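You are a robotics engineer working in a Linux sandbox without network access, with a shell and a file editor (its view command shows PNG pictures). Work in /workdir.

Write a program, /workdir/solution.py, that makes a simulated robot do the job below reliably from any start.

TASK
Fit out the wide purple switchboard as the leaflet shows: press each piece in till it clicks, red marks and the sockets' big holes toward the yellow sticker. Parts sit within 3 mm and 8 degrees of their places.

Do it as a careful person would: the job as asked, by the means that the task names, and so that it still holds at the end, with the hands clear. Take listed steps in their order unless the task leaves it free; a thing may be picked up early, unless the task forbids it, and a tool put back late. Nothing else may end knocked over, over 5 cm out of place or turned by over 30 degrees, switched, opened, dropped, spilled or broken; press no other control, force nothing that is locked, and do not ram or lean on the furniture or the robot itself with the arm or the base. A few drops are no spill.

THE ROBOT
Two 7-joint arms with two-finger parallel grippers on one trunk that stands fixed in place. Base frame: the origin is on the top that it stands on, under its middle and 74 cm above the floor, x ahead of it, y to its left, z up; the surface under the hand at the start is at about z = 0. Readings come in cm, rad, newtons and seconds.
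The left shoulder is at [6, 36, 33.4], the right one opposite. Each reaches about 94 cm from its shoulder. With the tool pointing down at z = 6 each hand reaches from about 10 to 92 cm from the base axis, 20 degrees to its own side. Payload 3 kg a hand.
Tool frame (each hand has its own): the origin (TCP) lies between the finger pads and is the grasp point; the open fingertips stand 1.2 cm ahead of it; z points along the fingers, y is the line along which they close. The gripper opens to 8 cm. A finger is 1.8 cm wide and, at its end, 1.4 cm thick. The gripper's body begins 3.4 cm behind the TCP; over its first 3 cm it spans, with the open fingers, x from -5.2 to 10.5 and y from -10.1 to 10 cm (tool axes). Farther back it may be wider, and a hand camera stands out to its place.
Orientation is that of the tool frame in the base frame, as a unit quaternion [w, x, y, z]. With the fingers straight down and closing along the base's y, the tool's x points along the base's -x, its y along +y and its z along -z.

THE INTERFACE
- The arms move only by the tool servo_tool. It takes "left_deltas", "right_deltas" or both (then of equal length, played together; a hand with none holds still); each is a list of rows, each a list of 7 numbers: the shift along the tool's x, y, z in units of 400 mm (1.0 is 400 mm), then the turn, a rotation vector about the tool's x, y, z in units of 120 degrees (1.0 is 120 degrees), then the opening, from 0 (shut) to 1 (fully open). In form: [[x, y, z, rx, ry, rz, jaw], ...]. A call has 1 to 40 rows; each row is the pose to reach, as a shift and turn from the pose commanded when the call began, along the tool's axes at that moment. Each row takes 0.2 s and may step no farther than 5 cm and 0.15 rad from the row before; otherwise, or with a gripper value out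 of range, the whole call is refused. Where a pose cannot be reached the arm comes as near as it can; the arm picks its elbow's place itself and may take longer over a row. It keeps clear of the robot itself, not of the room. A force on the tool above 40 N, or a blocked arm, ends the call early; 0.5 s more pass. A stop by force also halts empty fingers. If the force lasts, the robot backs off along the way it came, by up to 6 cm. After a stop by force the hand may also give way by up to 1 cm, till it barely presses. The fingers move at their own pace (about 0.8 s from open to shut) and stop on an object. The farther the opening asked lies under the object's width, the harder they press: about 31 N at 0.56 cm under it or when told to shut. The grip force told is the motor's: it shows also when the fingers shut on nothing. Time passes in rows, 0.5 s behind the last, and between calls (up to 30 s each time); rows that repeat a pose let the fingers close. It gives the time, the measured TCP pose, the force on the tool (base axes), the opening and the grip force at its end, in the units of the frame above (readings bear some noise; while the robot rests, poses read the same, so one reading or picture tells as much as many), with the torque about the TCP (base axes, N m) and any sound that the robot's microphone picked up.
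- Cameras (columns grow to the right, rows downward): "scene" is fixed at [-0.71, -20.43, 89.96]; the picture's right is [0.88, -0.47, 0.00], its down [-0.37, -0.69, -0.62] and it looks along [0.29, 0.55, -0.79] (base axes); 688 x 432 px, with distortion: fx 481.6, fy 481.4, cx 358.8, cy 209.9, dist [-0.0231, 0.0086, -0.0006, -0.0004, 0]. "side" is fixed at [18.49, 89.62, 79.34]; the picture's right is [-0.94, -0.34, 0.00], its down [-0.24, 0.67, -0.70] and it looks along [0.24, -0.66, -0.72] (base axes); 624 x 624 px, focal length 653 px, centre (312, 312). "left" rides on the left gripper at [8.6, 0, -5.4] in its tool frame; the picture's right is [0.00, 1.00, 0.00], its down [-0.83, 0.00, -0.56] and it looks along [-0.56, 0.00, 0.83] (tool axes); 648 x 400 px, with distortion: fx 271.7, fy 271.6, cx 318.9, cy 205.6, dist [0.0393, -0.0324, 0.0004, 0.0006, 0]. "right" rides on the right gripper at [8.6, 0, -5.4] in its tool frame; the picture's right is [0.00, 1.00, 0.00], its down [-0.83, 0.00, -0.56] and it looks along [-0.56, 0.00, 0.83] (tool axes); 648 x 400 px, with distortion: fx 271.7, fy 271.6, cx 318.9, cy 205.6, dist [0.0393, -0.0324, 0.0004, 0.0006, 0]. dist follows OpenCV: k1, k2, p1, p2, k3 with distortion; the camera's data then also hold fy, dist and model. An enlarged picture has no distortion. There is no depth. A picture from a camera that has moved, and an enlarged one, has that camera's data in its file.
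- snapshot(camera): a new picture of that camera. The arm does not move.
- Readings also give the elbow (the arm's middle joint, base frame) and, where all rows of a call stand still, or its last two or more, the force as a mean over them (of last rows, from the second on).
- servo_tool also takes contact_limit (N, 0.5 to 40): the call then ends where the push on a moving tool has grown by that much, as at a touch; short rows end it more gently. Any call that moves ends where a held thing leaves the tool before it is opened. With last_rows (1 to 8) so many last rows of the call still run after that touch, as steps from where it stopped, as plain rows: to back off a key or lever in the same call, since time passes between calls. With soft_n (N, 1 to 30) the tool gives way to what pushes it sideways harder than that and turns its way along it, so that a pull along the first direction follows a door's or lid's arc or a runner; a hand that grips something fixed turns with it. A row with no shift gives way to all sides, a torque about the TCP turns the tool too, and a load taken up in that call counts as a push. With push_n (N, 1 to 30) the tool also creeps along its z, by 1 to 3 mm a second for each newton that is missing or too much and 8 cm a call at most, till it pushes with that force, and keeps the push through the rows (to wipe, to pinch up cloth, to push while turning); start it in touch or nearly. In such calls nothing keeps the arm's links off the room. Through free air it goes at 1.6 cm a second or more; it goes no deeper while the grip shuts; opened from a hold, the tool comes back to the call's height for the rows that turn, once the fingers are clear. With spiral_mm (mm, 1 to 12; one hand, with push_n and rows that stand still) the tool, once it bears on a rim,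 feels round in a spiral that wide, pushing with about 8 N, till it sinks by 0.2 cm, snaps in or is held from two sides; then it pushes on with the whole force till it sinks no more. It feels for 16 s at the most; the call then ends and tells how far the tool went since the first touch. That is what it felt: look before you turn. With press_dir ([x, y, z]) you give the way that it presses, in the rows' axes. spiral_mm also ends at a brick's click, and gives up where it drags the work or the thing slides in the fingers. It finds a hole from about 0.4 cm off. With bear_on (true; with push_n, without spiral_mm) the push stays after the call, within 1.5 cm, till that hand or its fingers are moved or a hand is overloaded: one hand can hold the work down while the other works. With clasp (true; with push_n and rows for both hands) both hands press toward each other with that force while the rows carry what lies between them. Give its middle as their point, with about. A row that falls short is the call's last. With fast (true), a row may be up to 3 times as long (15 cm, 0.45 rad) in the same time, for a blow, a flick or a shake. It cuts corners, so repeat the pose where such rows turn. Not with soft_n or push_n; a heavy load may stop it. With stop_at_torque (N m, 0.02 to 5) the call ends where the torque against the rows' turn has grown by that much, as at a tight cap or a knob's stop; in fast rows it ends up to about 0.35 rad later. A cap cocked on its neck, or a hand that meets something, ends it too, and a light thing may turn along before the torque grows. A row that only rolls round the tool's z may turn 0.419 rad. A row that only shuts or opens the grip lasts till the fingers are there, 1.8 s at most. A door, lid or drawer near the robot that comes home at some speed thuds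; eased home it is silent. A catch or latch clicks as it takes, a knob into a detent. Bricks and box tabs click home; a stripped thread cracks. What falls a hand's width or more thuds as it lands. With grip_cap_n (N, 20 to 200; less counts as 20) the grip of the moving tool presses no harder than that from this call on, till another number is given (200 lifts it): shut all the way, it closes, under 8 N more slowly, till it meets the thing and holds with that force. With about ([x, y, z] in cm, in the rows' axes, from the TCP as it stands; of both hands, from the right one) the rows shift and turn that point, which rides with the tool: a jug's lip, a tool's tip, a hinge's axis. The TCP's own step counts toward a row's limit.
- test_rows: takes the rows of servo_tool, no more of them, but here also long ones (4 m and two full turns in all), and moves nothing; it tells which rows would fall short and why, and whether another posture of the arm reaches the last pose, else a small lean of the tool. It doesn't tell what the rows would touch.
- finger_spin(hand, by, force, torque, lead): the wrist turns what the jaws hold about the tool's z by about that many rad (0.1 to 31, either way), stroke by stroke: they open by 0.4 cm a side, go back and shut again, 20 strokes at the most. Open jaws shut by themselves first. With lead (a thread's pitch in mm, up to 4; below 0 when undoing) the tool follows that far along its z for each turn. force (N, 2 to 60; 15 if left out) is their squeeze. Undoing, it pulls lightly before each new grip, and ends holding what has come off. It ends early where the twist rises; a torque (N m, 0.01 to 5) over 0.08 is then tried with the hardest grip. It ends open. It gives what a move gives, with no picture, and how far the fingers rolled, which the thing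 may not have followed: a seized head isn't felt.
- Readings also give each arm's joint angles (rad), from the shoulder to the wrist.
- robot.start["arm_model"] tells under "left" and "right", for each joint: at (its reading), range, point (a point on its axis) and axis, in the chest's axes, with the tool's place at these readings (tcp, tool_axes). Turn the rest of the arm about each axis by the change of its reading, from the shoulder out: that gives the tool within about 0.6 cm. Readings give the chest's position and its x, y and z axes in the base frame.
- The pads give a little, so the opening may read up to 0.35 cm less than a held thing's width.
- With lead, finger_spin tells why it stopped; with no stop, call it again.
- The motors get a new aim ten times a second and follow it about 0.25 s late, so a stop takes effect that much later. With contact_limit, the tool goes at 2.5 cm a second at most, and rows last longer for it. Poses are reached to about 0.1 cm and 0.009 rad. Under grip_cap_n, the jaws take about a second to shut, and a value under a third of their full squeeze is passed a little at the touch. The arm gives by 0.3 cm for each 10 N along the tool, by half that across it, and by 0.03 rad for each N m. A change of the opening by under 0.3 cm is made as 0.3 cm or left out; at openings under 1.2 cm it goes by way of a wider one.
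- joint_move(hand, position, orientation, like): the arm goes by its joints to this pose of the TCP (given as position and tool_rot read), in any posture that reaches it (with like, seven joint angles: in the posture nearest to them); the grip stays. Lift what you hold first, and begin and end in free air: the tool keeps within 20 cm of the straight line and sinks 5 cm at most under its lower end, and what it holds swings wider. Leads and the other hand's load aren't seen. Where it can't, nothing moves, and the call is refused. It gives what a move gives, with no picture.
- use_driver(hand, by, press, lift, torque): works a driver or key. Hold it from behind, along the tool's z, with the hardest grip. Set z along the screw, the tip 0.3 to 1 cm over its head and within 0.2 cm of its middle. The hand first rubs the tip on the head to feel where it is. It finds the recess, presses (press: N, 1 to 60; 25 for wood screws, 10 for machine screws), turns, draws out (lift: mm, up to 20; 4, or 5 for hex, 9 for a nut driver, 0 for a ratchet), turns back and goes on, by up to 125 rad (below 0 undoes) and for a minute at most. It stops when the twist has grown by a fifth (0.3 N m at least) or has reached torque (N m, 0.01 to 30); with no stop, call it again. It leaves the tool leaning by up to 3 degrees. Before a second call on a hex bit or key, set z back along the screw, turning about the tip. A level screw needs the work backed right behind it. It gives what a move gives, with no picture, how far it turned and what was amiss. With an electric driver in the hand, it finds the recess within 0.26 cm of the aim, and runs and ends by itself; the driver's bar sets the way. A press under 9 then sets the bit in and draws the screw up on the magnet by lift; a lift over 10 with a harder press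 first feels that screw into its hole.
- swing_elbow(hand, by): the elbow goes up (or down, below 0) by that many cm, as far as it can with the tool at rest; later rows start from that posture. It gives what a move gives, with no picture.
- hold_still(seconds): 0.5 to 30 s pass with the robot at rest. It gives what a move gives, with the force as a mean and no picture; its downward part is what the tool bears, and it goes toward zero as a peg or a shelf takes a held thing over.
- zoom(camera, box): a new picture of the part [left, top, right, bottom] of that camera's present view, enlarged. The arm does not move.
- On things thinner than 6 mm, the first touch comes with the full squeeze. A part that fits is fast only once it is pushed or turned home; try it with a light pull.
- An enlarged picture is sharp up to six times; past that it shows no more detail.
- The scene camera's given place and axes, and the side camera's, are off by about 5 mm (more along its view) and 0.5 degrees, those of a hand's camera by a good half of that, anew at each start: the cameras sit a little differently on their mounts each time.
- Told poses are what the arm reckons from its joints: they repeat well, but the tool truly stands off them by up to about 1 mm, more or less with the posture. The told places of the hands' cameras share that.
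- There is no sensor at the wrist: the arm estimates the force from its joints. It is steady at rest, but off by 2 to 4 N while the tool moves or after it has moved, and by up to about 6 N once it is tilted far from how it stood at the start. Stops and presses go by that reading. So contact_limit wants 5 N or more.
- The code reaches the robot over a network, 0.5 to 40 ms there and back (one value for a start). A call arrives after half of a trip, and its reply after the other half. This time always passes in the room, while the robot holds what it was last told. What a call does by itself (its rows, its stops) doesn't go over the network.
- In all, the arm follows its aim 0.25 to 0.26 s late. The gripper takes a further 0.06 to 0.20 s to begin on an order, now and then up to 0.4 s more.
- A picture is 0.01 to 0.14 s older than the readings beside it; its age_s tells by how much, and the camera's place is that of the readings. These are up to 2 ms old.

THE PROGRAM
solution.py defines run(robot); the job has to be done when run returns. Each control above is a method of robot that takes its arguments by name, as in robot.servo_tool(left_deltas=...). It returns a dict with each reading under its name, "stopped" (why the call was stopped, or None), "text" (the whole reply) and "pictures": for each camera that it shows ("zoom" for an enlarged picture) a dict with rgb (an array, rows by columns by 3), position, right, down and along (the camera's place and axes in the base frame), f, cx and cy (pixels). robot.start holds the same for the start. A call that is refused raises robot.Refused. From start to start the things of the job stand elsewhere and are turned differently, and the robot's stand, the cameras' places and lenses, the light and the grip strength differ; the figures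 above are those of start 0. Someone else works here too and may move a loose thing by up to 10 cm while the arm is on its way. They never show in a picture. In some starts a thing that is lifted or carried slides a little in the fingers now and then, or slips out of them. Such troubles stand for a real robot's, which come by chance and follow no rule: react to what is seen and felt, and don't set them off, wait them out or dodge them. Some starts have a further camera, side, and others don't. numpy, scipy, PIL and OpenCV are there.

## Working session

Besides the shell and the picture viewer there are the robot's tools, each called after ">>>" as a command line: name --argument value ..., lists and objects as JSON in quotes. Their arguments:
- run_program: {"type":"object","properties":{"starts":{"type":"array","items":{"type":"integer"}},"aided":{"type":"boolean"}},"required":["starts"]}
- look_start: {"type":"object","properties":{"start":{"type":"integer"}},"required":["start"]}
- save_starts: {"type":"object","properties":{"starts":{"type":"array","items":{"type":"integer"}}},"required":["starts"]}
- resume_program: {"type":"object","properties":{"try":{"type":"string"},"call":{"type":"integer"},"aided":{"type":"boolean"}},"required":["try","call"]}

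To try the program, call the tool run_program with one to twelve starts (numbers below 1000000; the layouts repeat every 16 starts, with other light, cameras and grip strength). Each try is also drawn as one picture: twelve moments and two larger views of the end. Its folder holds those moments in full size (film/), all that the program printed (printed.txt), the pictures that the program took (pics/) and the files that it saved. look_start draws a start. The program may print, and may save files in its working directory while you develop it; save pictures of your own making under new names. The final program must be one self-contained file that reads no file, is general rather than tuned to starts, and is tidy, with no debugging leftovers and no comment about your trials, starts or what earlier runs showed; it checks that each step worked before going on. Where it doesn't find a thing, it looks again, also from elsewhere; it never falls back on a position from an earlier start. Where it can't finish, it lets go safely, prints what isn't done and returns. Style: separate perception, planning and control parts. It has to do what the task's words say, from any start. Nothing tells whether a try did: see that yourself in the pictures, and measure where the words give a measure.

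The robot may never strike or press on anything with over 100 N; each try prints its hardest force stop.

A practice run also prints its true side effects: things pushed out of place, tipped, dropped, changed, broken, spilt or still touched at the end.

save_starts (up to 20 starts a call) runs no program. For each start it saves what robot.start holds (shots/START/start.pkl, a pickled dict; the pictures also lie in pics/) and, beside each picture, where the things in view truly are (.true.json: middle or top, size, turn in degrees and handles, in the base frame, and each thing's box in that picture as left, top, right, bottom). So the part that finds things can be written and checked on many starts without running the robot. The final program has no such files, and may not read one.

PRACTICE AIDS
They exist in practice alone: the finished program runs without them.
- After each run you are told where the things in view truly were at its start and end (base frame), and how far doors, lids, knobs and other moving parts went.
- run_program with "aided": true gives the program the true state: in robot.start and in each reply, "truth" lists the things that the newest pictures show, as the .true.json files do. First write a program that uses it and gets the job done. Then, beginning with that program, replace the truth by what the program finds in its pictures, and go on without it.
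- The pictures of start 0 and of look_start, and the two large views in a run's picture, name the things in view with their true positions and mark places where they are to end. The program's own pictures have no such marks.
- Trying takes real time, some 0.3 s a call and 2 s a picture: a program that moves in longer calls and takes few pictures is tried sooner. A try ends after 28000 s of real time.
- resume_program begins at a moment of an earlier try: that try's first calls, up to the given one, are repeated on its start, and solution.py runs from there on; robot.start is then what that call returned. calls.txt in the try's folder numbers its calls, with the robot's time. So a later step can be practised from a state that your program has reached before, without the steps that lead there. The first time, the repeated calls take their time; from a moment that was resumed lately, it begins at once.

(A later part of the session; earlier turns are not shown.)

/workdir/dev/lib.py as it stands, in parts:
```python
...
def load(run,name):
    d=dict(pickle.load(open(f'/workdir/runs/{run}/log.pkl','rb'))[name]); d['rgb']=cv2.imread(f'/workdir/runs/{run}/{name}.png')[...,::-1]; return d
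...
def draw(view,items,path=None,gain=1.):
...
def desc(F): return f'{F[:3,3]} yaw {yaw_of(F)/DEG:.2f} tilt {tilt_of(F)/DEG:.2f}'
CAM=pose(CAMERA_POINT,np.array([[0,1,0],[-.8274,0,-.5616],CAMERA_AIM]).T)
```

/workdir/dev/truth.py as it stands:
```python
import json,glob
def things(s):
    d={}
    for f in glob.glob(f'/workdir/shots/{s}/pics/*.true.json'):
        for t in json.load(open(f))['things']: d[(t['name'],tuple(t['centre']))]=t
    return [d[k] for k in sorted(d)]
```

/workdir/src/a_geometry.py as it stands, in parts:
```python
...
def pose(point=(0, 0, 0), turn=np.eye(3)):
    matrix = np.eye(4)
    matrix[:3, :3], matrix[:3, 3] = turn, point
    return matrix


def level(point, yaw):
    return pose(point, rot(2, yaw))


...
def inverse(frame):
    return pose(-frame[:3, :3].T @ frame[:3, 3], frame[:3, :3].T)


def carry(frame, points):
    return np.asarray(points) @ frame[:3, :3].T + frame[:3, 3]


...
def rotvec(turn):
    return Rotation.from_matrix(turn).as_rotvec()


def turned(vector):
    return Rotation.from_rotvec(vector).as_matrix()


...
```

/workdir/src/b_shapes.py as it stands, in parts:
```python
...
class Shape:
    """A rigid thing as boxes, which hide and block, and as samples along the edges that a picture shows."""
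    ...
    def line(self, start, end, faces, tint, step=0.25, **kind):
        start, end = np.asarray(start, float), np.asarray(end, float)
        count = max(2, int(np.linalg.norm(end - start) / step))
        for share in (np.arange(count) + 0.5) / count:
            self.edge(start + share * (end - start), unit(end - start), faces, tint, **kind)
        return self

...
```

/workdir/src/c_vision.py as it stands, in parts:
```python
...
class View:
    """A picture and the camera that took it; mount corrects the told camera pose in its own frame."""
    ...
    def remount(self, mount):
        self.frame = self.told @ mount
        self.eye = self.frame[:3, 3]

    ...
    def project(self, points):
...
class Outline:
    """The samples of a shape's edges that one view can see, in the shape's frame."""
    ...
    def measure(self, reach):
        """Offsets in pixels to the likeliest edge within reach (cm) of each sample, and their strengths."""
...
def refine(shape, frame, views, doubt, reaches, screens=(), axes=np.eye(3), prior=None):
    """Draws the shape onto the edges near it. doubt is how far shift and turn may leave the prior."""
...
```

```bash
cd /workdir; python3 -c "
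import sys; sys.path.insert(0,'dev')
from truth import *
for t in things(0): print({k:v for k,v in t.items() if k!='box'})
"; ls runs/005_start0 | head -80; cat runs/005_start0/printed.txt | head -30 | cut -c1-330
```

```text
{'name': 'blue fuse', 'centre': [23.3, 11.0, 1.4], 'size': [1.8, 3.6, 2.7], 'yaw': -75.0, 'tilt': 0, 'foot_top_z': [0.0, 2.7]}
{'name': 'clip-in blank', 'centre': [59.0, 53.4, 0.9], 'size': [2.7, 5.8, 1.7], 'yaw': -113.0, 'tilt': 0, 'foot_top_z': [0.0, 1.7]}
{'name': 'clip-in socket', 'centre': [25.5, 2.1, 0.8], 'size': [5.6, 5.4, 1.6], 'yaw': 50.0, 'tilt': 0, 'foot_top_z': [0.0, 1.6]}
{'name': 'clip-in socket', 'centre': [36.7, 4.8, 0.8], 'size': [5.6, 5.4, 1.6], 'yaw': 32.0, 'tilt': 0, 'foot_top_z': [0.0, 1.6]}
{'name': 'clip-in switch', 'centre': [15.0, 25.2, 1.1], 'size': [2.7, 5.8, 2.1], 'yaw': -74.0, 'tilt': 0, 'foot_top_z': [0.0, 2.1]}
{'name': 'clip-in switch', 'centre': [21.5, 39.4, 1.1], 'size': [2.7, 5.8, 2.1], 'yaw': 59.0, 'tilt': 0, 'foot_top_z': [0.0, 2.1]}
{'name': 'clip-in switch', 'centre': [23.5, 32.2, 1.1], 'size': [2.7, 5.8, 2.1], 'yaw': 116.0, 'tilt': 0, 'foot_top_z': [0.0, 2.1]}
{'name': 'clip-in switch', 'centre': [34.8, 48.4, 1.1], 'size': [2.7, 5.8, 2.1], 'yaw': -159.0, 'tilt': 0, 'foot_top_z': [0.0, 2.1]}
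{'name': 'clip-in switch', 'centre': [47.3, 49.3, 1.1], 'size': [2.7, 5.8, 2.1], 'yaw': -97.0, 'tilt': 0, 'foot_top_z': [0.0, 2.1]}
{'name': 'fan regulator', 'centre': [10.4, 9.7, 2.0], 'size': [5.6, 5.4, 4.0], 'yaw': 147.0, 'tilt': 0, 'foot_top_z': [0.0, 4.0]}
{'name': 'fuse holder', 'centre': [45.2, -4.4, 0.9], 'size': [2.7, 5.8, 1.7], 'yaw': 110.0, 'tilt': 0, 'foot_top_z': [0.0, 1.7]}
{'name': 'neon indicator', 'centre': [21.4, 17.1, 1.1], 'size': [2.7, 5.8, 2.2], 'yaw': 142.0, 'tilt': 0, 'foot_top_z': [0.0, 2.2]}
{'name': 'regulator knob', 'centre': [21.8, 25.5, 0.9], 'size': [2.6, 2.6, 1.8], 'yaw': -139.0, 'tilt': 0, 'foot_top_z': [0.0, 1.8]}
{'name': 'switchboard leaflet', 'centre': [61.9, 24.5, 13.3], 'size': [42.0, 19.3, 26.5], 'yaw': -90.0, 'tilt': 0, 'foot_top_z': [0.0, 26.5]}
{'name': 'wide purple switchboard', 'centre': [37.7, 25.7, 2.5], 'size': [28.0, 16.0, 5.0], 'yaw': -93.0, 'tilt': 0, 'foot_top_z': [0.0, 5.0]}
{'name': 'yellow lamp dome', 'centre': [44.0, -15.0, 2.9], 'size': [3.4, 3.4, 5.7], 'yaw': -90.0, 'tilt': 0, 'foot_top_z': [0.0, 5.7]}
calls.txt
fh_a.png
fh_b.png
fh_c.png
fh_grip.png
fh_held.png
film
film.png
fing_open.png
fing_shut.png
fing_side.png
fr_a.png
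fr_b.png
fr_c.png
fr_grip.png
fr_held.png
fu_a.png
fu_b.png
fu_c.png
fu_grip.png
fu_held.png
hand_a.png
hand_b.png
kn_grip.png
log.pkl
ne_a.png
ne_b.png
ne_c.png
ne_grip.png
ne_held.png
own_shut.png
own_shutz.png
pics
printed.txt
so_a.png
so_b.png
so_c.png
so_grip.png
so_held.png
solution.py
sw_a.png
sw_b.png
sw_c.png
sw_grip.png
sw_held.png
move right t 2.4 [39.99, -10.03, 28.01] [0.0, 0.0, 1.0, 0.0] F [-1.0, -1.0, -0.6] T [0.53, -0.16, 0.15] open 8.0 0.0 q [0.649, -0.293, 0.003, 2.532, 0.002, 0.902, 0.651] None []
move left t 4.1 [40.02, 42.03, 30.06] [0.0, 0.0, 1.0, 0.0] F [0.6, 0.9, -0.7] T [-0.04, 0.35, 0.02] open 8.0 0.0 q [-0.26, -0.607, 0.084, 2.735, 0.056, 1.014, -0.222] None []
move left t 7.8 [38.0, 16.69, 25.09] [0.331, 0.625, 0.626, -0.33] F [2.4, 1.6, -1.7] T [-0.34, 0.27, -0.29] open 8.0 0.0 q [1.042, -0.614, -0.82, 2.899, 0.955, 0.616, -2.093] None []
move right t 11.3 [38.03, 0.05, 22.0] [-0.001, -0.707, 0.707, 0.0] F [-1.3, -2.3, 2.1] T [0.34, -0.29, 0.13] open 8.0 0.1 q [0.834, -0.03, 0.01, 2.424, -0.002, 0.75, -0.726] None []
move right t 14.2 [38.03, 0.04, 22.0] [-0.001, -0.707, 0.707, 0.0] F [-1.2, -2.2, 1.8] T [0.32, -0.28, 0.12] open 0.0 24.3 q [0.834, -0.031, 0.01, 2.424, -0.002, 0.75, -0.724] None []
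move right t 17.8 [38.01, -0.02, 21.97] [0.001, 0.0, 1.0, -0.002] F [-0.2, -1.8, -0.5] T [0.34, -0.04, 0.11] open 0.0 24.8 q [0.78, -0.031, 0.065, 2.426, -0.002, 0.747, 0.845] None []
move right t 21.1 [25.46, 2.1, 14.03] [0.002, -0.423, 0.906, 0.001] F [0.5, -0.8, -0.9] T [0.11, 0.04, 0.17] open 7.18 0.1 q [0.902, 0.017, 0.195, 2.642, -0.009, 0.478, 0.232] None []
move right t 23.4 [25.5, 2.16, 1.97] [0.0, -0.422, 0.906, 0.0] F [0.2, -2.1, 2.3] T [0.41, -0.17, 0.11] open 7.18 0.0 q [1.026, 0.401, 0.047, 2.583, -0.122, 0.159, 0.316] None []
move right t 25.2 [25.5, 2.18, 1.98] [-0.001, -0.423, 0.906, 0.003] F [-1.5, -1.8, 0.3] T [0.43, -0.42, 0.05] open 5.32 30.6 q [1.007, 0.401, 0.065, 2.585, -0.112, 0.157, 0.304] None []
move right t 27.2 [25.45, 2.1, 14.02] [0.0, -0.423, 0.906, -0.001] F [-1.6, -2.5, -1.8] T [0.35, -0.14, -0.2] open 5.32 30.4 q [0.951, 0.017, 0.147, 2.639, -0.009, 0.489, 0.232] None []
move right t 29.5 [38.01, 0.04, 22.01] [0.001, -0.001, 1.0, -0.002] F [0.4, -1.9, 0.0] T [0.3, -0.15, 0.08] open 5.32 30.5 q [0.801, -0.033, 0.044, 2.426, -0.003, 0.749, 0.846] None []
move right t 34.0 [37.99, -0.01, 21.96] [0.0, -0.705, 0.709, 0.0] F [-1.3, -2.2, 0.0] T [0.23, -0.26, 0.17] open 5.32 30.7 q [0.801, -0.033, 0.042, 2.428, 0.0, 0.747, -0.721] None []
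move right t 38.8 [38.01, -0.01, 22.04] [-0.001, -0.002, 0.886, 0.464] F [-0.3, -0.2, 0.1] T [0.21, -0.03, 0.1] open 5.32 30.6 q [0.763, -0.087, -0.047, 2.613, 1.742, 0.682, -0.805] None []
move right t 42.7 [25.55, 2.08, 13.98] [-0.001, -0.42, 0.907, 0.002] F [0.8, -1.3, 0.1] T [0.31, -0.06, 0.03] open 5.32 30.5 q [0.859, 0.019, 0.237, 2.641, 0.002, 0.482, 0.227] None []
move right t 44.8 [25.47, 2.04, 2.08] [0.0, -0.424, 0.906, -0.002] F [-0.7, 0.2, 1.3] T [-0.01, -0.11, 0.1] open 5.32 31.2 q [1.021, 0.394, 0.049, 2.587, -0.138, 0.164, 0.326] None []
move right t 46.1 [25.47, 2.04, 2.08] [0.0, -0.423, 0.906, -0.002] F [-0.5, 0.3, 1.5] T [-0.02, -0.09, 0.1] open 7.22 0.0 q [1.021, 0.394, 0.049, 2.587, -0.138, 0.164, 0.326] None []
move right t 47.8 [25.51, 2.15, 13.96] [0.0, -0.424, 0.906, -0.002] F [-0.2, -1.7, -0.1] T [0.31, -0.11, -0.01] open 7.22 0.1 q [0.948, 0.021, 0.15, 2.635, -0.014, 0.487, 0.234] None []
move right t 52.1 [45.18, -4.46, 13.97] [-0.003, 0.575, 0.818, 0.001] F [-3.2, -1.0, -1.0] T [0.24, -0.33, 0.11] open 7.22 0.0 q [0.803, 0.194, -0.122, 2.389, 0.056, 0.56, 1.861] None []
move right t 54.2 [45.24, -4.41, 2.14] [0.001, 0.574, 0.819, 0.001] F [-2.3, -1.0, 0.9] T [0.1, -0.45, -0.05] open 7.22 0.0 q [0.81, 0.506, -0.105, 2.34, 0.171, 0.3, 1.778] None []
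move right t 55.8 [45.23, -4.42, 2.12] [0.001, 0.571, 0.821, 0.001] F [-1.2, -2.2, 1.0] T [0.2, -0.36, -0.1] open 5.76 30.9 q [0.808, 0.506, -0.105, 2.34, 0.169, 0.3, 1.772] None []
move right t 57.5 [45.2, -4.32, 13.98] [0.001, 0.574, 0.819, -0.003] F [-1.2, 0.1, -1.5] T [0.02, -0.43, 0.05] open 5.74 29.8 q [0.876, 0.199, -0.19, 2.382, 0.061, 0.569, 1.861] None []
move right t 60.5 [38.01, -0.06, 21.99] [0.003, 0.0, 1.0, 0.002] F [-0.5, -2.6, -1.8] T [0.32, -0.29, 0.0] open 5.74 30.5 q [0.89, -0.035, -0.047, 2.431, -0.005, 0.74, 0.848] None []
move right t 65.0 [38.02, -0.01, 22.0] [-0.001, -0.705, 0.71, 0.003] F [-1.9, -0.7, -0.7] T [0.19, -0.39, 0.1] open 5.74 29.9 q [0.887, -0.031, -0.044, 2.426, 0.007, 0.749, -0.728] None []
move right t 69.8 [38.01, 0.05, 22.04] [-0.002, -0.004, 0.887, 0.462] F [0.2, -3.2, -0.3] T [0.43, 0.01, 0.11] open 5.74 29.9 q [0.843, -0.087, -0.124, 2.609, 1.73, 0.672, -0.801] None []
move right t 74.2 [45.13, -4.49, 14.04] [0.0, 0.575, 0.818, -0.002] F [-2.5, 0.3, 1.3] T [0.03, -0.41, -0.05] open 5.74 29.4 q [1.079, 0.206, -0.389, 2.388, 0.14, 0.572, 1.805] None []
SHORT right t 76.3 [45.36, -4.31, 2.47] [-0.001, 0.574, 0.819, 0.002] F [-3.0, -2.0, 9.3] T [0.2, -0.21, 0.2] open 5.74 30.5 q [0.953, 0.511, -0.223, 2.33, 0.353, 0.325, 1.646] None []
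move right t 77.8 [45.36, -4.3, 2.47] [0.0, 0.574, 0.819, 0.001] F [-1.0, -1.3, 0.7] T [0.21, -0.18, 0.18] open 7.24 0.0 q [0.955, 0.511, -0.225, 2.33, 0.349, 0.328, 1.648] None []
SHORT right t 79.5 [45.07, -4.46, 13.67] [0.0, 0.574, 0.819, 0.001] F [-0.4, -0.6, -1.5] T [0.2, -0.23, -0.03] open 7.24 0.2 q [1.07, 0.213, -0.377, 2.393, 0.15, 0.555, 1.796] None []
move right t 84.0 [10.41, 9.63, 13.88] [-0.002, -0.479, 0.878, -0.001] F [0.2, -2.3, -0.4] T [0.47, -0.03, 0.14] open 7.24 0.0 q [1.332, 0.094, 0.14, 2.538, -0.024, 0.513, 0.494] None []
move right t 86.6 [10.4, 9.67, 3.17] [0.001, -0.478, 0.878, 0.0] F [-1.1, -2.1, 0.4] T [0.32, -0.24, 0.07] open 7.24 0.2 q [1.201, 0.419, 0.211, 2.489, -0.351, 0.257, 0.738] None []
```

View /workdir/start0/pics/000_scene.png

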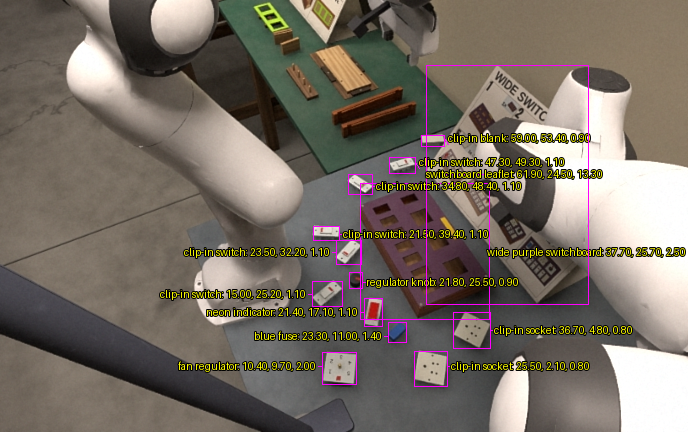

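View /workdir/runs/005_start0/sw_a.png

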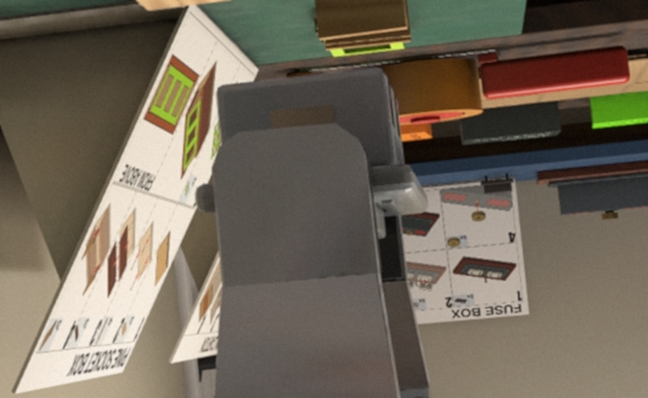

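```bash
cd /workdir/dev; cat > t1.py <<'E'
from lib import *
from truth import things
M=pickle.load(open('mount0.pkl','rb'))
M['left']=pose([-.294,-.215,.04],turned([-.003,-.003,-.001]))
T={'so':(SOCKET,(25.5,2.1),50),'fh':(HOLDER,(45.2,-4.4),110),'fr':(REGULATOR,(10.4,9.7),147),'fu':(FUSE,(23.3,11),-75),'ne':(NEON,(21.4,17.1),142),'kn':(KNOB,(21.8,25.5),-139),'sw':(SWITCH,(34.8,48.4),-159),'bl':(BLANK,(59,53.4),-113)}
ims=[]
for n,(k,p,y) in T.items():
  for i in '01':
    pic=load('004_start0',n+i); v=View(pic,M[pic['cam']])
    F=level((*p,0),y*DEG); t=time.time()
    f=refine(k.shape,F,[v],[.5,.5,.1,.01,.01,.1],[.25,.15,.08,.05])
    print(n,i,v.eye,desc(f.frame),round(f.support,2),round(f.seen),round(time.time()-t,2))
    draw(v,[(k.shape,f.frame)],f'/tmp/{n}{i}.png')
E
python3 t1.py; python3 mont.py /tmp/m.png 3 /tmp/{so,fh,fr,fu,ne,kn,sw,bl}0.png /tmp/sw1.png; cat mont.py
```

```text
so 0 [24.97   1.858 18.177] [25.362  2.166 -0.092] yaw 48.91 tilt 0.14 0.97 106 0.01
so 1 [19.331 -4.816 15.414] [25.406  2.218 -0.113] yaw 48.89 tilt 0.26 0.99 108 0.01
fh 0 [44.602 -4.406 18.178] [45.193 -4.387 -0.109] yaw 108.89 tilt 0.02 1.0 62 0.01
fh 1 [36.45  -7.381 15.453] [45.22  -4.377 -0.115] yaw 108.80 tilt 0.10 0.95 63 0.01
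fr 0 [10.69   9.33  19.195] [10.371  9.692 -0.095] yaw 146.32 tilt 0.21 0.96 111 0.01
fr 1 [18.18   4.514 16.306] [10.349  9.671 -0.084] yaw 146.24 tilt 0.16 0.83 108 0.01
fu 0 [21.026  6.878 17.896] [23.267 10.959 -0.101] yaw -75.65 tilt 0.05 0.96 38 0.01
fu 1 [25.463  1.944 15.973] [23.238 11.059 -0.107] yaw -75.70 tilt 0.06 0.8 38 0.01
ne 0 [24.204  8.803 17.317] [21.453 17.079 -0.087] yaw 140.83 tilt 0.15 0.74 85 0.01
ne 1 [28.566 11.31  15.335] [21.415 17.098 -0.076] yaw 140.79 tilt 0.09 0.74 87 0.01
kn 0 [27.283 14.144 16.154] [21.837 25.478 -0.113] yaw -139.32 tilt 0.07 0.9 77 0.01
kn 1 [27.755 18.515 15.394] [21.75  25.503 -0.112] yaw -138.97 tilt 0.06 0.91 78 0.01
sw 0 [46.512 49.114 17.493] [34.8 48.4  0. ] yaw -159.00 tilt 0.00 0.0 0 0.0
sw 1 [38.269 50.107 14.718] [34.8 48.4  0. ] yaw -159.00 tilt 0.00 0.0 0 0.0
bl 0 [58.971 54.32  17.561] [58.996 53.398  0.073] yaw -113.06 tilt 0.10 1.0 62 0.01
bl 1 [62.413 61.811 14.689] [59.017 53.404  0.091] yaw -113.06 tilt 0.22 1.0 81 0.01
import cv2,numpy as np,sys
out=sys.argv[1]; n=int(sys.argv[2]); fs=sys.argv[3:]
ims=[cv2.imread(f) for f in fs]
for f,i in zip(fs,ims): cv2.putText(i,f.split('/')[-1][:-4],(4,16),0,.55,(0,255,255),1)
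H=max(i.shape[0] for i in ims); W=max(i.shape[1] for i in ims)
ims=[cv2.copyMakeBorder(i,0,H-i.shape[0],0,W-i.shape[1],0) for i in ims]
while len(ims)%n: ims.append(np.zeros_like(ims[0]))
M=np.vstack([np.hstack(ims[k:k+n]) for k in range(0,len(ims),n)])
if M.shape[1]>1500: M=cv2.resize(M,None,fx=1500/M.shape[1],fy=1500/M.shape[1],interpolation=cv2.INTER_AREA)
cv2.imwrite(out,M)
```

View /tmp/m.png

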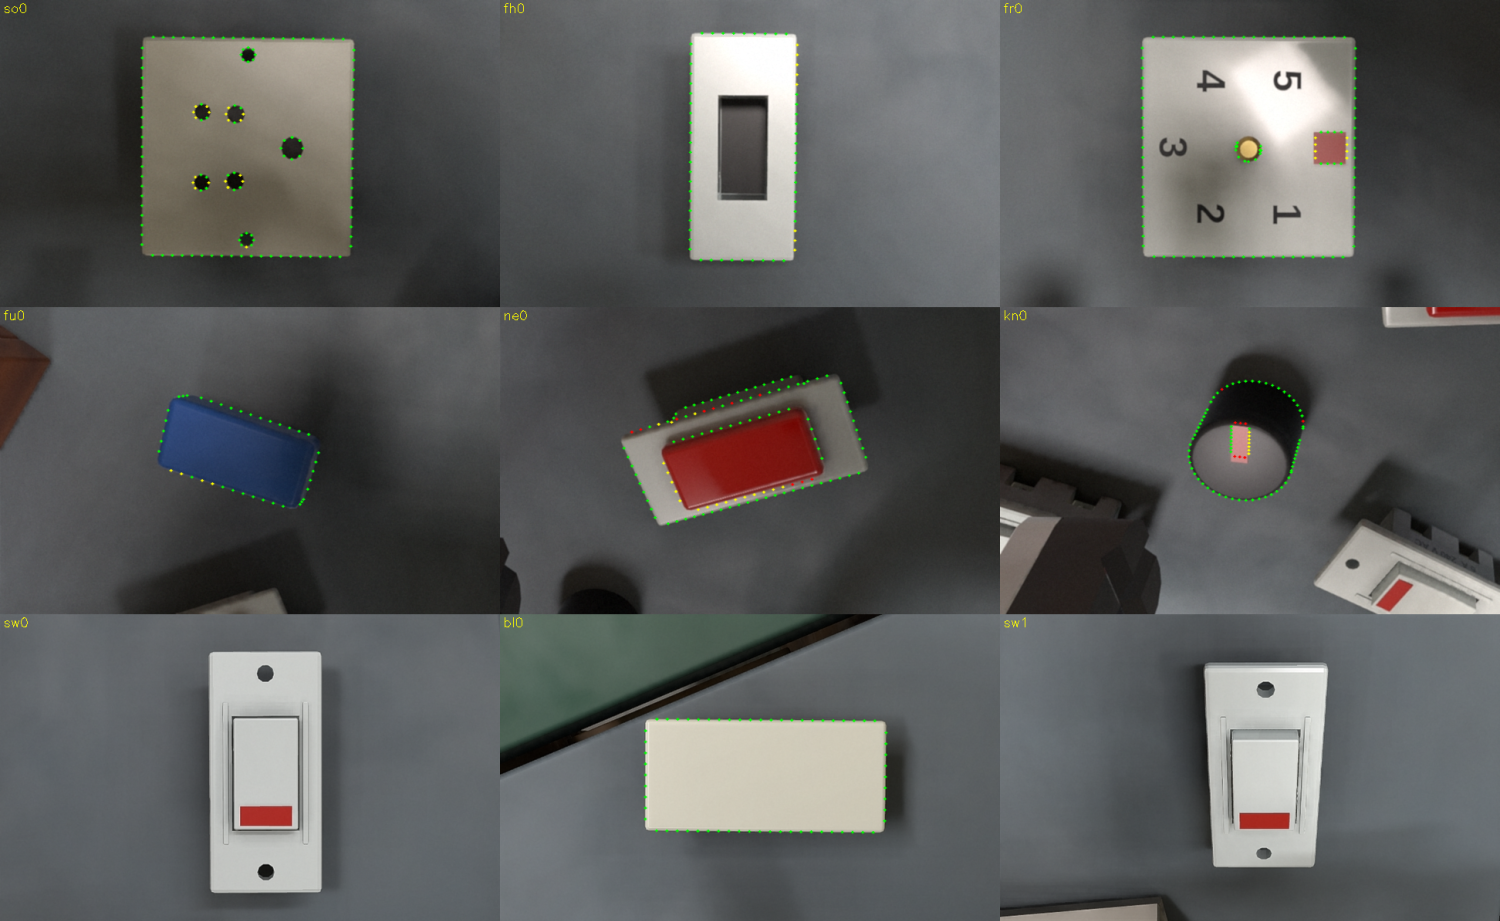

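```bash
cd /workdir/dev; R=/workdir/runs/005_start0; python3 mont.py /tmp/m.png 3 $R/{so,fh,fr,fu,ne,sw}_held.png /workdir/runs/006_start0/{kn_held,Lf0,Rf0}.png
```

```text
(no output)
```

View /tmp/m.png

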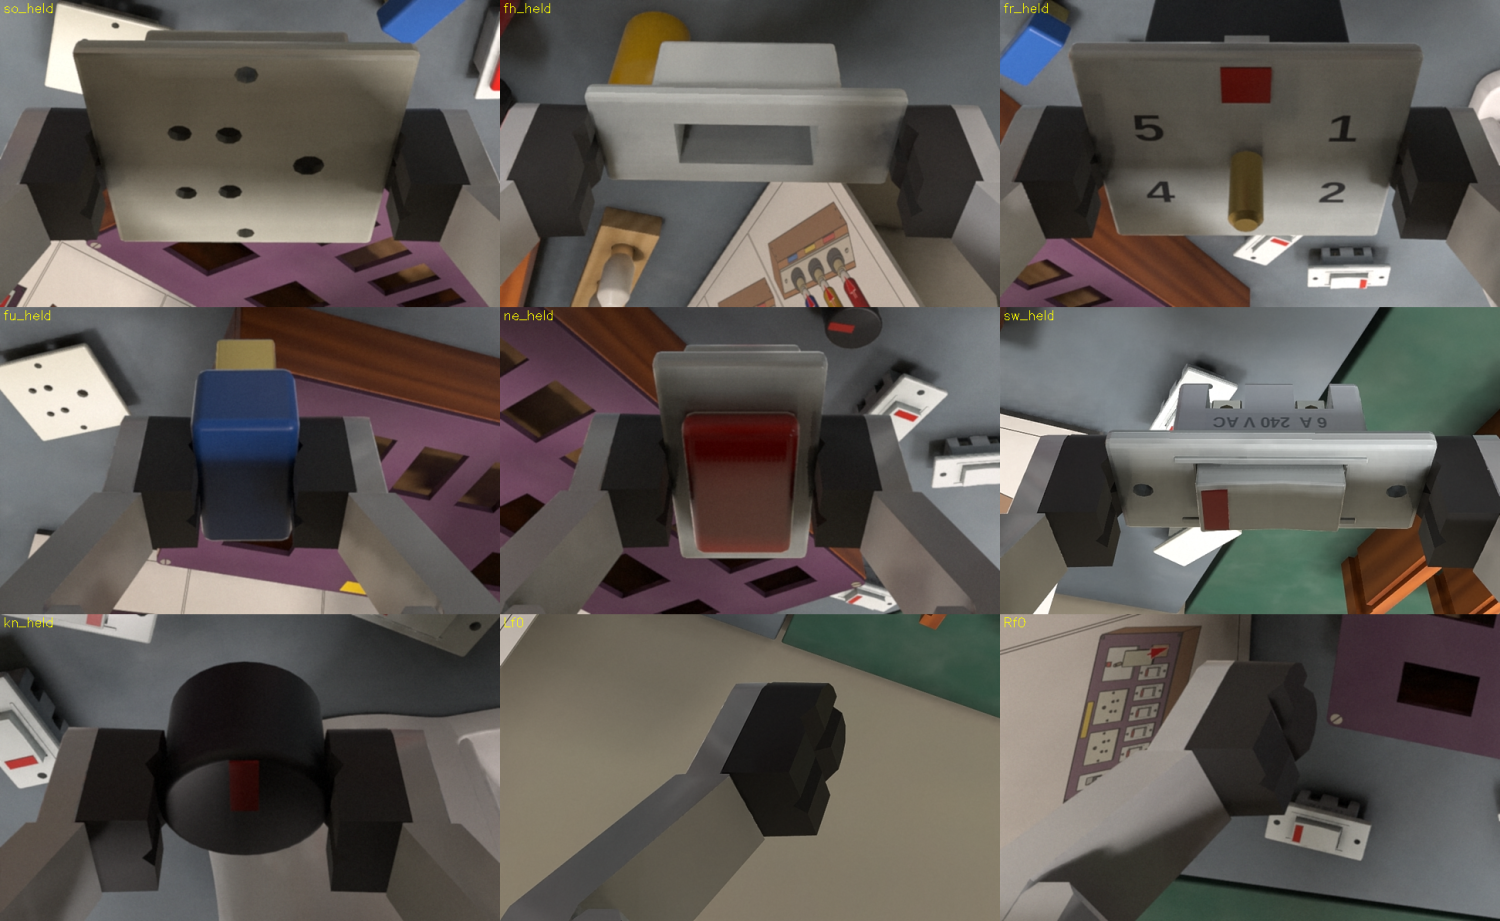

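```bash
cd /workdir/dev; cat > t2.py <<'E'
from lib import *
from scipy.optimize import least_squares
M=pickle.load(open('mount0.pkl','rb'))
def pads(opening,seam,heel,back,tip):
    shape=Shape()
    for side in (-1,1):
        inner=opening/2
        s,h=side*(inner+seam),side*(inner+heel); near,far=side*(inner+.25),side*(inner+.65)
        shape.line((0.9,s,-.4),(0.9,s,.7),(side*Y,X),DARK,step=.06,printed=True)
        shape.line((-.7,h,back),(.7,h,back),(side*Y,-Z),DARK,step=.1,printed=True)
        shape.line((.9,near,tip),(.9,far,tip),(Z,X),DARK,step=.04,printed=True)
        shape.line((-.9,near,back),(-.9,far,back),(-X,-Z),DARK,step=.04,printed=True)
    return shape
g=[.93,.72,-.55,1.0]
for run,n,h,op in [('006_start0','Lf0','left',8),('006_start0','Lf1','left',8),('006_start0','Rf0','right',8),('006_start0','Rf1','right',8),('005_start0','own_shutz','right',0),('005_start0','fu_held','right',1.8),('005_start0','sw_held','left',5.8)]:
    pic=load(run,n); v=View(pic,M[h]); p,R=pic['poses'][h]; T=pose(p,R)
    print(n,(inverse(CAM)@inverse(T)@v.told)[:3,3],rotvec((inverse(CAM)@inverse(T)@v.told)[:3,:3])/DEG)
    T=v.told@inverse(CAM)
    S=pads(op,*g); o=Outline(S,T,v); off,st=o.measure(.2); P=o.points
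    for nm,sel in [('seam',abs(abs(P[:,1])-op/2-g[0])<.001),('heel',abs(abs(P[:,1])-op/2-g[1])<.001),('tip',abs(P[:,2]-g[3])<.001),('far',P[:,0]<-.89)]:
        for sd in(-1,1):
            k=sel&(P[:,1]*sd>0)
            if k.sum(): print('   ',nm,sd,(off/o.scale)[k][::3],st[k].mean().round(2))
    draw(v,[(S,T)],f'/tmp/{n}.png',1.6)
E
python3 t2.py;  python3 mont.py /tmp/m.png 3 /tmp/{Lf0,Lf1,Rf0,Rf1,own_shutz,sw_held}.png
```

```text
Lf0 [ 0.019  0.035 -0.041] [-0.053  0.046  0.025]
    seam -1 [0.011 0.012 0.011 0.01  0.009 0.009] 0.93
    heel -1 [0.12  0.126 0.13  0.133 0.134] 0.93
    tip -1 [-0.057 -0.054 -0.052 -0.052] 0.91
    far -1 [0.004 0.007 0.012 0.015] 0.94
Lf1 [ 0.019  0.035 -0.041] [-0.054  0.044  0.025]
    seam 1 [-0.005 -0.005 -0.005 -0.002 -0.004 -0.   ] 0.92
    heel 1 [0.095 0.088 0.091 0.09  0.085] 0.93
    tip 1 [-0.023 -0.019 -0.017 -0.013] 0.94
    far 1 [-0.035 -0.034 -0.03  -0.028] 0.89
Rf0 [-0.009  0.015  0.025] [-0.075 -0.031 -0.033]
    seam -1 [0.019 0.018 0.018 0.017 0.016 0.016] 0.92
    heel -1 [-0.088 -0.012 -0.02  -0.026 -0.031] 0.89
    tip -1 [0.074 0.075 0.084 0.086] 0.62
    far -1 [-0.186 -0.183 -0.182 -0.18 ] 0.89
Rf1 [-0.009  0.015  0.025] [-0.075 -0.031 -0.033]
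    seam 1 [0.011 0.011 0.011 0.009 0.009 0.008] 0.92
    heel 1 [0.024 0.027 0.03  0.035 0.038] 0.9
    tip 1 [0.022 0.024 0.025 0.026] 0.89
    far 1 [-0.11  -0.105 -0.101 -0.096] 0.91
own_shutz [ 0.029 -0.02   0.014] [0.032 0.134 0.037]
    seam -1 [-0.131 -0.131 -0.131 -0.131 -0.133 -0.131] 0.92
    seam 1 [-0.069 -0.068 -0.068 -0.066 -0.066 -0.065] 0.92
    heel -1 [-0.053 -0.057 -0.06  -0.063 -0.068] 0.9
    heel 1 [-0.03  -0.026 -0.022 -0.019 -0.013] 0.89
    tip -1 [0.061 0.064 0.071 0.074] 0.89
    tip 1 [0.058 0.057 0.059 0.056] 0.85
    far -1 [-0.15  -0.145 -0.145 -0.144] 0.92
    far 1 [-0.144 -0.139 -0.137 -0.129] 0.92
fu_held [ 0.08  -0.028 -0.009] [ 0.03  -0.012  0.031]
    seam -1 [-0.058 -0.057 -0.057 -0.057 -0.057 -0.058] 0.91
    seam 1 [-0.002 -0.     0.001  0.001  0.001  0.002] 0.91
    heel -1 [-0.115 -0.004 -0.008 -0.012 -0.014] 0.9
    heel 1 [0.025 0.028 0.034 0.037 0.04 ] 0.92
    tip -1 [0.066 0.07  0.077 0.081] 0.89
    tip 1 [0.044 0.043 0.044 0.046] 0.85
    far -1 [-0.158 -0.153  0.051 -0.153] 0.87
    far 1 [-0.136 -0.132 -0.128 -0.123] 0.91
sw_held [ 0.001  0.026 -0.058] [-0.07   0.047  0.025]
    seam -1 [-0.019 -0.019 -0.02  -0.02  -0.02  -0.02 ] 0.93
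    seam 1 [-0.049 -0.034 -0.046 -0.043] 0.92
    heel -1 [0.078 0.08  0.085 0.082 0.082] 0.93
    heel 1 [0.053 0.052 0.049 0.049 0.048] 0.94
    tip -1 [-0.058 -0.074 -0.058] 0.86
    tip 1 [-0.031 -0.027 -0.027] 0.79
    far -1 [-0.001  0.005  0.009] 0.92
    far 1 [-0.028 -0.026 -0.025] 0.79
```

View /tmp/m.png

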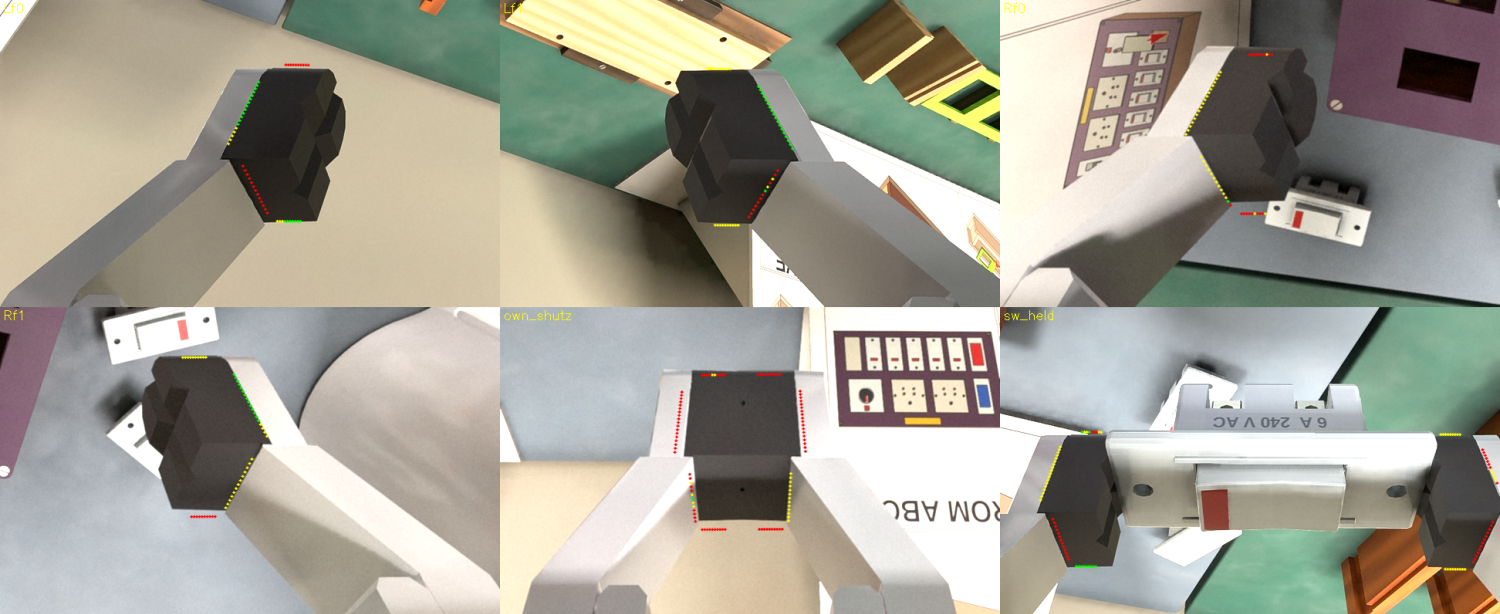

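```bash
cd /workdir/dev; cat > t3.py <<'E'
from lib import *
from scipy.optimize import least_squares
M=pickle.load(open('mount0.pkl','rb'))
def pads(opening,seam,heel,back,tip):
    shape=Shape()
    for side in (-1,1):
        inner=opening/2
        s,h=side*(inner+seam),side*(inner+heel); near,far=side*(inner+.25),side*(inner+.65)
        shape.line((0.9,s,-.4),(0.9,s,.7),(side*Y,X),DARK,step=.06,printed=True)
        shape.line((-.7,h,back),(.7,h,back),(side*Y,-Z),DARK,step=.1,printed=True)
        shape.line((.9,near,tip),(.9,far,tip),(Z,X),DARK,step=.04,printed=True)
        shape.line((-.9,near,back),(-.9,far,back),(-X,-Z),DARK,step=.04,printed=True)
    return shape
P=[('006_start0','Lf0','left',8),('006_start0','Lf1','left',8),('006_start0','Rf0','right',8),('006_start0','Rf1','right',8),('005_start0','fu_held','right',1.72),('005_start0','sw_held','left',5.72),('005_start0','so_held','right',5.32)]
pics=[load(r,n) for r,n,_,_ in P]; V=[View(p) for p in pics]
x=np.r_[.93,.78,-.5,1.05,np.zeros(12),np.zeros(3)]
def setup(x,i):
    h=P[i][2]; d=x[4:10] if h=='left' else x[10:16]
    V[i].remount(M[h]@pose(d[:3],turned(d[3:]))); T=V[i].told@inverse(CAM)
    return pads(P[i][3]+(x[16+i-4] if i>3 else 0),*x[:4]),T
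for reach in(.2,.1,.05,.05):
    obs=[]
    for i in range(len(P)):
        S,T=setup(x,i); o=Outline(S,T,V[i]); off,st=o.measure(reach)
        idx=[np.argmin(np.linalg.norm(S.edges[:,:3]-p,axis=1)) for p in o.points]
        obs.append((idx,o.pixels+off[:,None]*o.normal,o.normal,st,o.scale))
    def res(x):
        r=[]
        for i,(idx,u,n,st,sc) in enumerate(obs):
            S,T=setup(x,i); r+=list(((V[i].project(carry(T,S.edges[idx,:3]))-u)*n).sum(1)/sc*st/.02)
        return np.r_[r,x[4:7]/.07,x[7:10]/.004,x[10:13]/.07,x[13:16]/.004,x[16:]/.1]
    r=least_squares(res,x,loss='soft_l1'); x=r.x; print(x,np.std(r.fun)*.02)
for i in range(len(P)):
    S,T=setup(x,i); draw(V[i],[(S,T)],f'/tmp/{P[i][1]}.png',1.6)
for h,d in(('left',x[4:10]),('right',x[10:16])):
    m=M[h]@pose(d[:3],turned(d[3:])); print(h,m[:3,3],rotvec(m[:3,:3])/DEG, 'tool-frame change',CAM[:3,:3]@d[:3])
E
python3 t3.py;  python3 mont.py /tmp/m.png 3 /tmp/{Lf0,Lf1,Rf0,Rf1,so_held,sw_held}.png
```

```text
Traceback (most recent call last):
  File "/workdir/dev/t3.py", line 32, in <module>
    r=least_squares(res,x,loss='soft_l1'); x=r.x; print(x,np.std(r.fun)*.02)
  File "/workdir/dev/t3.py", line 30, in res
    S,T=setup(x,i); r+=list(((V[i].project(carry(T,S.edges[idx,:3]))-u)*n).sum(1)/sc*st/.02)
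                                                   ~~~~~~~^^^^^^^^
IndexError: index 98 is out of bounds for axis 0 with size 98
[ WARN:0@0.042] global loadsave.cpp:275 findDecoder imread_('/tmp/so_held.png'): can't open/read file: check file path/integrity
Traceback (most recent call last):
  File "/workdir/dev/mont.py", line 5, in <module>
    H=max(i.shape[0] for i in ims); W=max(i.shape[1] for i in ims)
  File "/workdir/dev/mont.py", line 5, in <genexpr>
    H=max(i.shape[0] for i in ims); W=max(i.shape[1] for i in ims)
          ^^^^^^^
AttributeError: 'NoneType' object has no attribute 'shape'
```

```bash
cd /workdir/dev; sed -i 's/step=.04,/step=.039,/g; s/step=.1,/step=.099,/' t3.py; python3 t3.py;  python3 mont.py /tmp/m.png 3 /tmp/{Lf0,Lf1,Rf0,Rf1,so_held,sw_held}.png
```

```text
[ 1.05   0.939 -0.378  1.163  0.022 -0.178 -0.041  0.001  0.     0.004 -0.095 -0.123 -0.117 -0.002  0.004 -0.01  -0.159 -0.059 -0.069] 0.010036367502377342
[ 1.078  0.964 -0.314  1.233  0.025 -0.238 -0.034  0.001 -0.     0.004 -0.092 -0.174 -0.112 -0.002  0.004 -0.01  -0.194 -0.071 -0.084] 0.008128559137912285
[ 1.075  0.962 -0.322  1.223  0.024 -0.23  -0.035  0.001 -0.     0.004 -0.09  -0.166 -0.113 -0.001  0.004 -0.01  -0.192 -0.07  -0.083] 0.007894576686292336
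[ 1.076  0.963 -0.319  1.226  0.025 -0.232 -0.035  0.001 -0.     0.004 -0.091 -0.169 -0.112 -0.001  0.004 -0.01  -0.193 -0.07  -0.084] 0.007880676689536925
left [-0.319 -0.448  0.047] [-0.11  -0.085 -0.123] tool-frame change [0.211 0.025 0.102]
right [ 0.123 -0.113  0.174] [-0.375  0.023 -0.07 ] tool-frame change [ 0.203 -0.091  0.002]
```

```bash
cd /workdir/dev; grep -o "open [0-9.]* [0-9.]*" ../runs/005_start0/printed.txt | awk '$3>20' | uniq | tr '\n' ';'; sed -i 's/def pads(opening,seam,heel,back,tip)/def pads(opening,seam,heel,back,tip,w=.9)/; s/(0.9,s,/(w,s,/g; s/(.9,near/(w,near/; s/(.9,far/(w,far/; s/(-.9,near/(-w,near/; s/(-.9,far/(-w,far/; s/np.zeros(3)\]/np.zeros(3),.9]/; s/\*x\[:4\])/*x[:4],x[19])/; s/x\[16:\]\/.1/x[16:19]\/.1/; s/loss=.soft_l1.//' t3.py; python3 t3.py
```

```text
open 0.0 24.3;open 0.0 24.8;open 5.32 30.6;open 5.32 30.4;open 5.32 30.5;open 5.32 30.7;open 5.32 30.6;open 5.32 30.5;open 5.32 31.2;open 5.76 30.9;open 5.74 29.8;open 5.74 30.5;open 5.74 29.9;open 5.74 29.4;open 5.74 30.5;open 5.52 31.1;open 5.52 30.8;open 5.52 30.9;open 5.5 29.6;open 5.5 29.9;open 5.5 29.8;open 5.5 29.7;open 1.72 31.3;open 1.72 30.7;open 1.72 31.3;open 1.72 31.2;open 1.72 30.9;open 1.72 30.7;open 2.59 30.7;open 2.59 31.2;open 2.59 31.4;open 2.59 30.9;open 2.59 31.1;open 2.59 30.7;open 5.72 30.4;open 5.72 31.0;open 5.72 30.6;open 5.72 30.0;open 5.72 31.4;open 5.72 30.9;open 5.72 30.4;open 0.0 24.3;[ 0.972  0.824 -0.514  1.056  0.012 -0.004  0.043  0.002  0.001  0.003 -0.088  0.03  -0.029 -0.002  0.003 -0.01  -0.038 -0.015 -0.018  0.834] 0.008321353787602659
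[ 0.973  0.827 -0.508  1.056  0.027 -0.015  0.042  0.002  0.     0.004 -0.086  0.03  -0.032 -0.002  0.003 -0.01  -0.041 -0.016 -0.019  0.837] 0.005420479357015594
[ 0.973  0.827 -0.508  1.055  0.027 -0.016  0.042  0.002  0.     0.004 -0.085  0.031 -0.032 -0.002  0.003 -0.01  -0.041 -0.016 -0.019  0.837] 0.00511929251138737
[ 0.973  0.827 -0.508  1.055  0.027 -0.016  0.042  0.002  0.     0.004 -0.085  0.031 -0.032 -0.002  0.003 -0.01  -0.041 -0.016 -0.019  0.837] 0.0051189459150436005
left [-0.316 -0.231  0.123] [-0.068 -0.063 -0.123] tool-frame change [-0.011  0.027  0.044]
right [0.126 0.087 0.253] [-0.384 -0.008 -0.056] tool-frame change [-0.008 -0.085 -0.044]
```

```bash
cd /workdir/dev; cat > t4.py <<'E'
from lib import *
for s in range(16):
    d=pickle.load(open(f'../shots/{s}/start.pkl','rb'))
    o=[]
    for h in('left','right'):
        q=d[h+'_tool_rot']; T=pose(d[h+'_position'],Rotation.from_quat([*q[1:],q[0]]).as_matrix()); p=d['pictures'][h]; v=View(p)
        C=inverse(T)@v.told; o+=[C[:3,3],C[:3,2],round(p['f']),p['rgb'].shape[:2]]
    print(s,*o,list(d['pictures']))
print(d.keys()); print({k:v for k,v in d['pictures']['left'].items() if k!='rgb'}); print(d['text'])
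E
python3 t4.py
```

```text
0 [ 8.58  0.02 -5.48] [-0.562  0.001  0.827] 272 (400, 648) [ 8.62  0.05 -5.38] [-0.562  0.001  0.827] 272 (400, 648) ['scene', 'right', 'left', 'side']
1 [ 8.599 -0.013 -5.457] [-0.561  0.     0.828] 272 (400, 648) [ 8.64  0.04 -5.44] [-0.561  0.     0.828] 272 (400, 648) ['scene', 'right', 'left', 'side']
2 [ 8.61  0.04 -5.46] [-0.564  0.001  0.826] 272 (400, 648) [ 8.64   0.047 -5.38 ] [-0.564  0.     0.826] 272 (400, 648) ['scene', 'right', 'left', 'side']
3 [ 8.58  0.02 -5.48] [-0.563 -0.     0.827] 272 (400, 648) [ 8.63   0.056 -5.39 ] [-0.563 -0.     0.826] 272 (400, 648) ['scene', 'right', 'left', 'side']
4 [ 8.63  0.02 -5.46] [-0.562 -0.001  0.827] 272 (400, 648) [ 8.58  0.04 -5.4 ] [-0.562 -0.     0.827] 272 (400, 648) ['scene', 'right', 'left', 'side']
5 [ 8.62 -0.02 -5.46] [-0.563  0.     0.827] 272 (400, 648) [ 8.591 -0.02  -5.353] [-0.564  0.     0.826] 272 (400, 648) ['scene', 'right', 'left', 'side']
6 [ 8.6   0.01 -5.48] [-0.563  0.001  0.826] 272 (400, 648) [ 8.67  0.06 -5.37] [-0.564  0.001  0.826] 272 (400, 648) ['scene', 'right', 'left', 'side']
7 [ 8.68  0.02 -5.47] [-0.562 -0.001  0.827] 272 (400, 648) [ 8.66 -0.04 -5.39] [-0.563 -0.001  0.827] 272 (400, 648) ['scene', 'right', 'left', 'side']
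8 [ 8.61   0.003 -5.44 ] [-0.563  0.001  0.826] 272 (400, 648) [ 8.66   0.001 -5.4  ] [-0.564 -0.     0.826] 272 (400, 648) ['scene', 'right', 'left', 'side']
9 [ 8.6  -0.01 -5.45] [-0.562  0.     0.827] 272 (400, 648) [ 8.58  0.05 -5.4 ] [-0.561  0.     0.828] 272 (400, 648) ['scene', 'right', 'left', 'side']
10 [ 8.64 -0.07 -5.47] [-0.562  0.001  0.827] 272 (400, 648) [ 8.57  -0.027 -5.4  ] [-0.562  0.     0.827] 272 (400, 648) ['scene', 'right', 'left', 'side']
11 [ 8.63 -0.01 -5.44] [-0.561  0.001  0.828] 272 (400, 648) [ 8.61 -0.04 -5.4 ] [-0.562  0.001  0.827] 272 (400, 648) ['scene', 'right', 'left', 'side']
12 [ 8.621 -0.037 -5.443] [-0.564  0.001  0.826] 272 (400, 648) [ 8.6   -0.013 -5.38 ] [-0.564 -0.     0.826] 272 (400, 648) ['scene', 'right', 'left', 'side']
13 [ 8.59  -0.001 -5.48 ] [-0.562  0.001  0.827] 272 (400, 648) [ 8.59   0.047 -5.4  ] [-0.563  0.001  0.827] 272 (400, 648) ['scene', 'right', 'left', 'side']
14 [ 8.651  0.01  -5.453] [-0.561  0.001  0.828] 272 (400, 648) [ 8.67  -0.033 -5.39 ] [-0.561 -0.     0.828] 272 (400, 648) ['scene', 'right', 'left', 'side']
15 [ 8.62   0.007 -5.48 ] [-0.563 -0.001  0.827] 272 (400, 648) [ 8.641  0.04  -5.383] [-0.563  0.001  0.826] 272 (400, 648) ['scene', 'right', 'left', 'side']
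dict_keys(['stopped', 'text', 'time', 'left_position', 'left_tool_rot', 'left_wrist_force', 'left_wrist_torque', 'left_opening', 'left_gripper_force', 'left_joint angles', 'left_elbow', 'right_position', 'right_tool_rot', 'right_wrist_force', 'right_wrist_torque', 'right_opening', 'right_gripper_force', 'right_joint angles', 'right_elbow', 'chest position', 'chest axes', 'pictures', 'arm_model'])
{'position': array([38.98, 49.07, 39.79]), 'right': array([-0.002,  1.   , -0.001]), 'down': array([0.827, 0.002, 0.563]), 'along': array([ 0.563,  0.   , -0.827]), 'f': 271.7, 'cx': 318.9, 'cy': 205.6, 'fy': 271.6, 'dist': array([ 0.039, -0.032,  0.   ,  0.001,  0.   ]), 'model': 'radial', 'age_s': 0.074}
time: 0.0
left_position: [47.6, 49.08, 34.31]
left_tool_rot: [0.0, -0.001, 1.0, 0.0]
left_wrist_force: [0.0, 0.0, 0.0]
left_wrist_torque: [0.0, 0.0, 0.0]
left_opening: 8.01
left_gripper_force: 0.1
left_joint angles: [-0.291, -0.346, -0.012, 2.409, -0.003, 1.079, -0.3]
left_elbow: [3.19, 35.19, 65.89]
right_position: [61.41, -0.76, 31.51]
right_tool_rot: [-0.001, 0.0, 1.0, 0.0]
right_wrist_force: [0.0, 0.0, 0.0]
right_wrist_torque: [0.0, 0.0, 0.0]
right_opening: 8.01
right_gripper_force: 0.1
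right_joint angles: [0.503, 0.347, 0.073, 1.644, -0.026, 1.154, 0.581]
right_elbow: [21.91, -26.58, 60.3]
chest position: [-0.01, -0.01, 33.4]
chest axes: [[1.0, 0.0, 0.0], [0.0, 1.0, 0.0], [0.0, 0.0, 1.0]]
```

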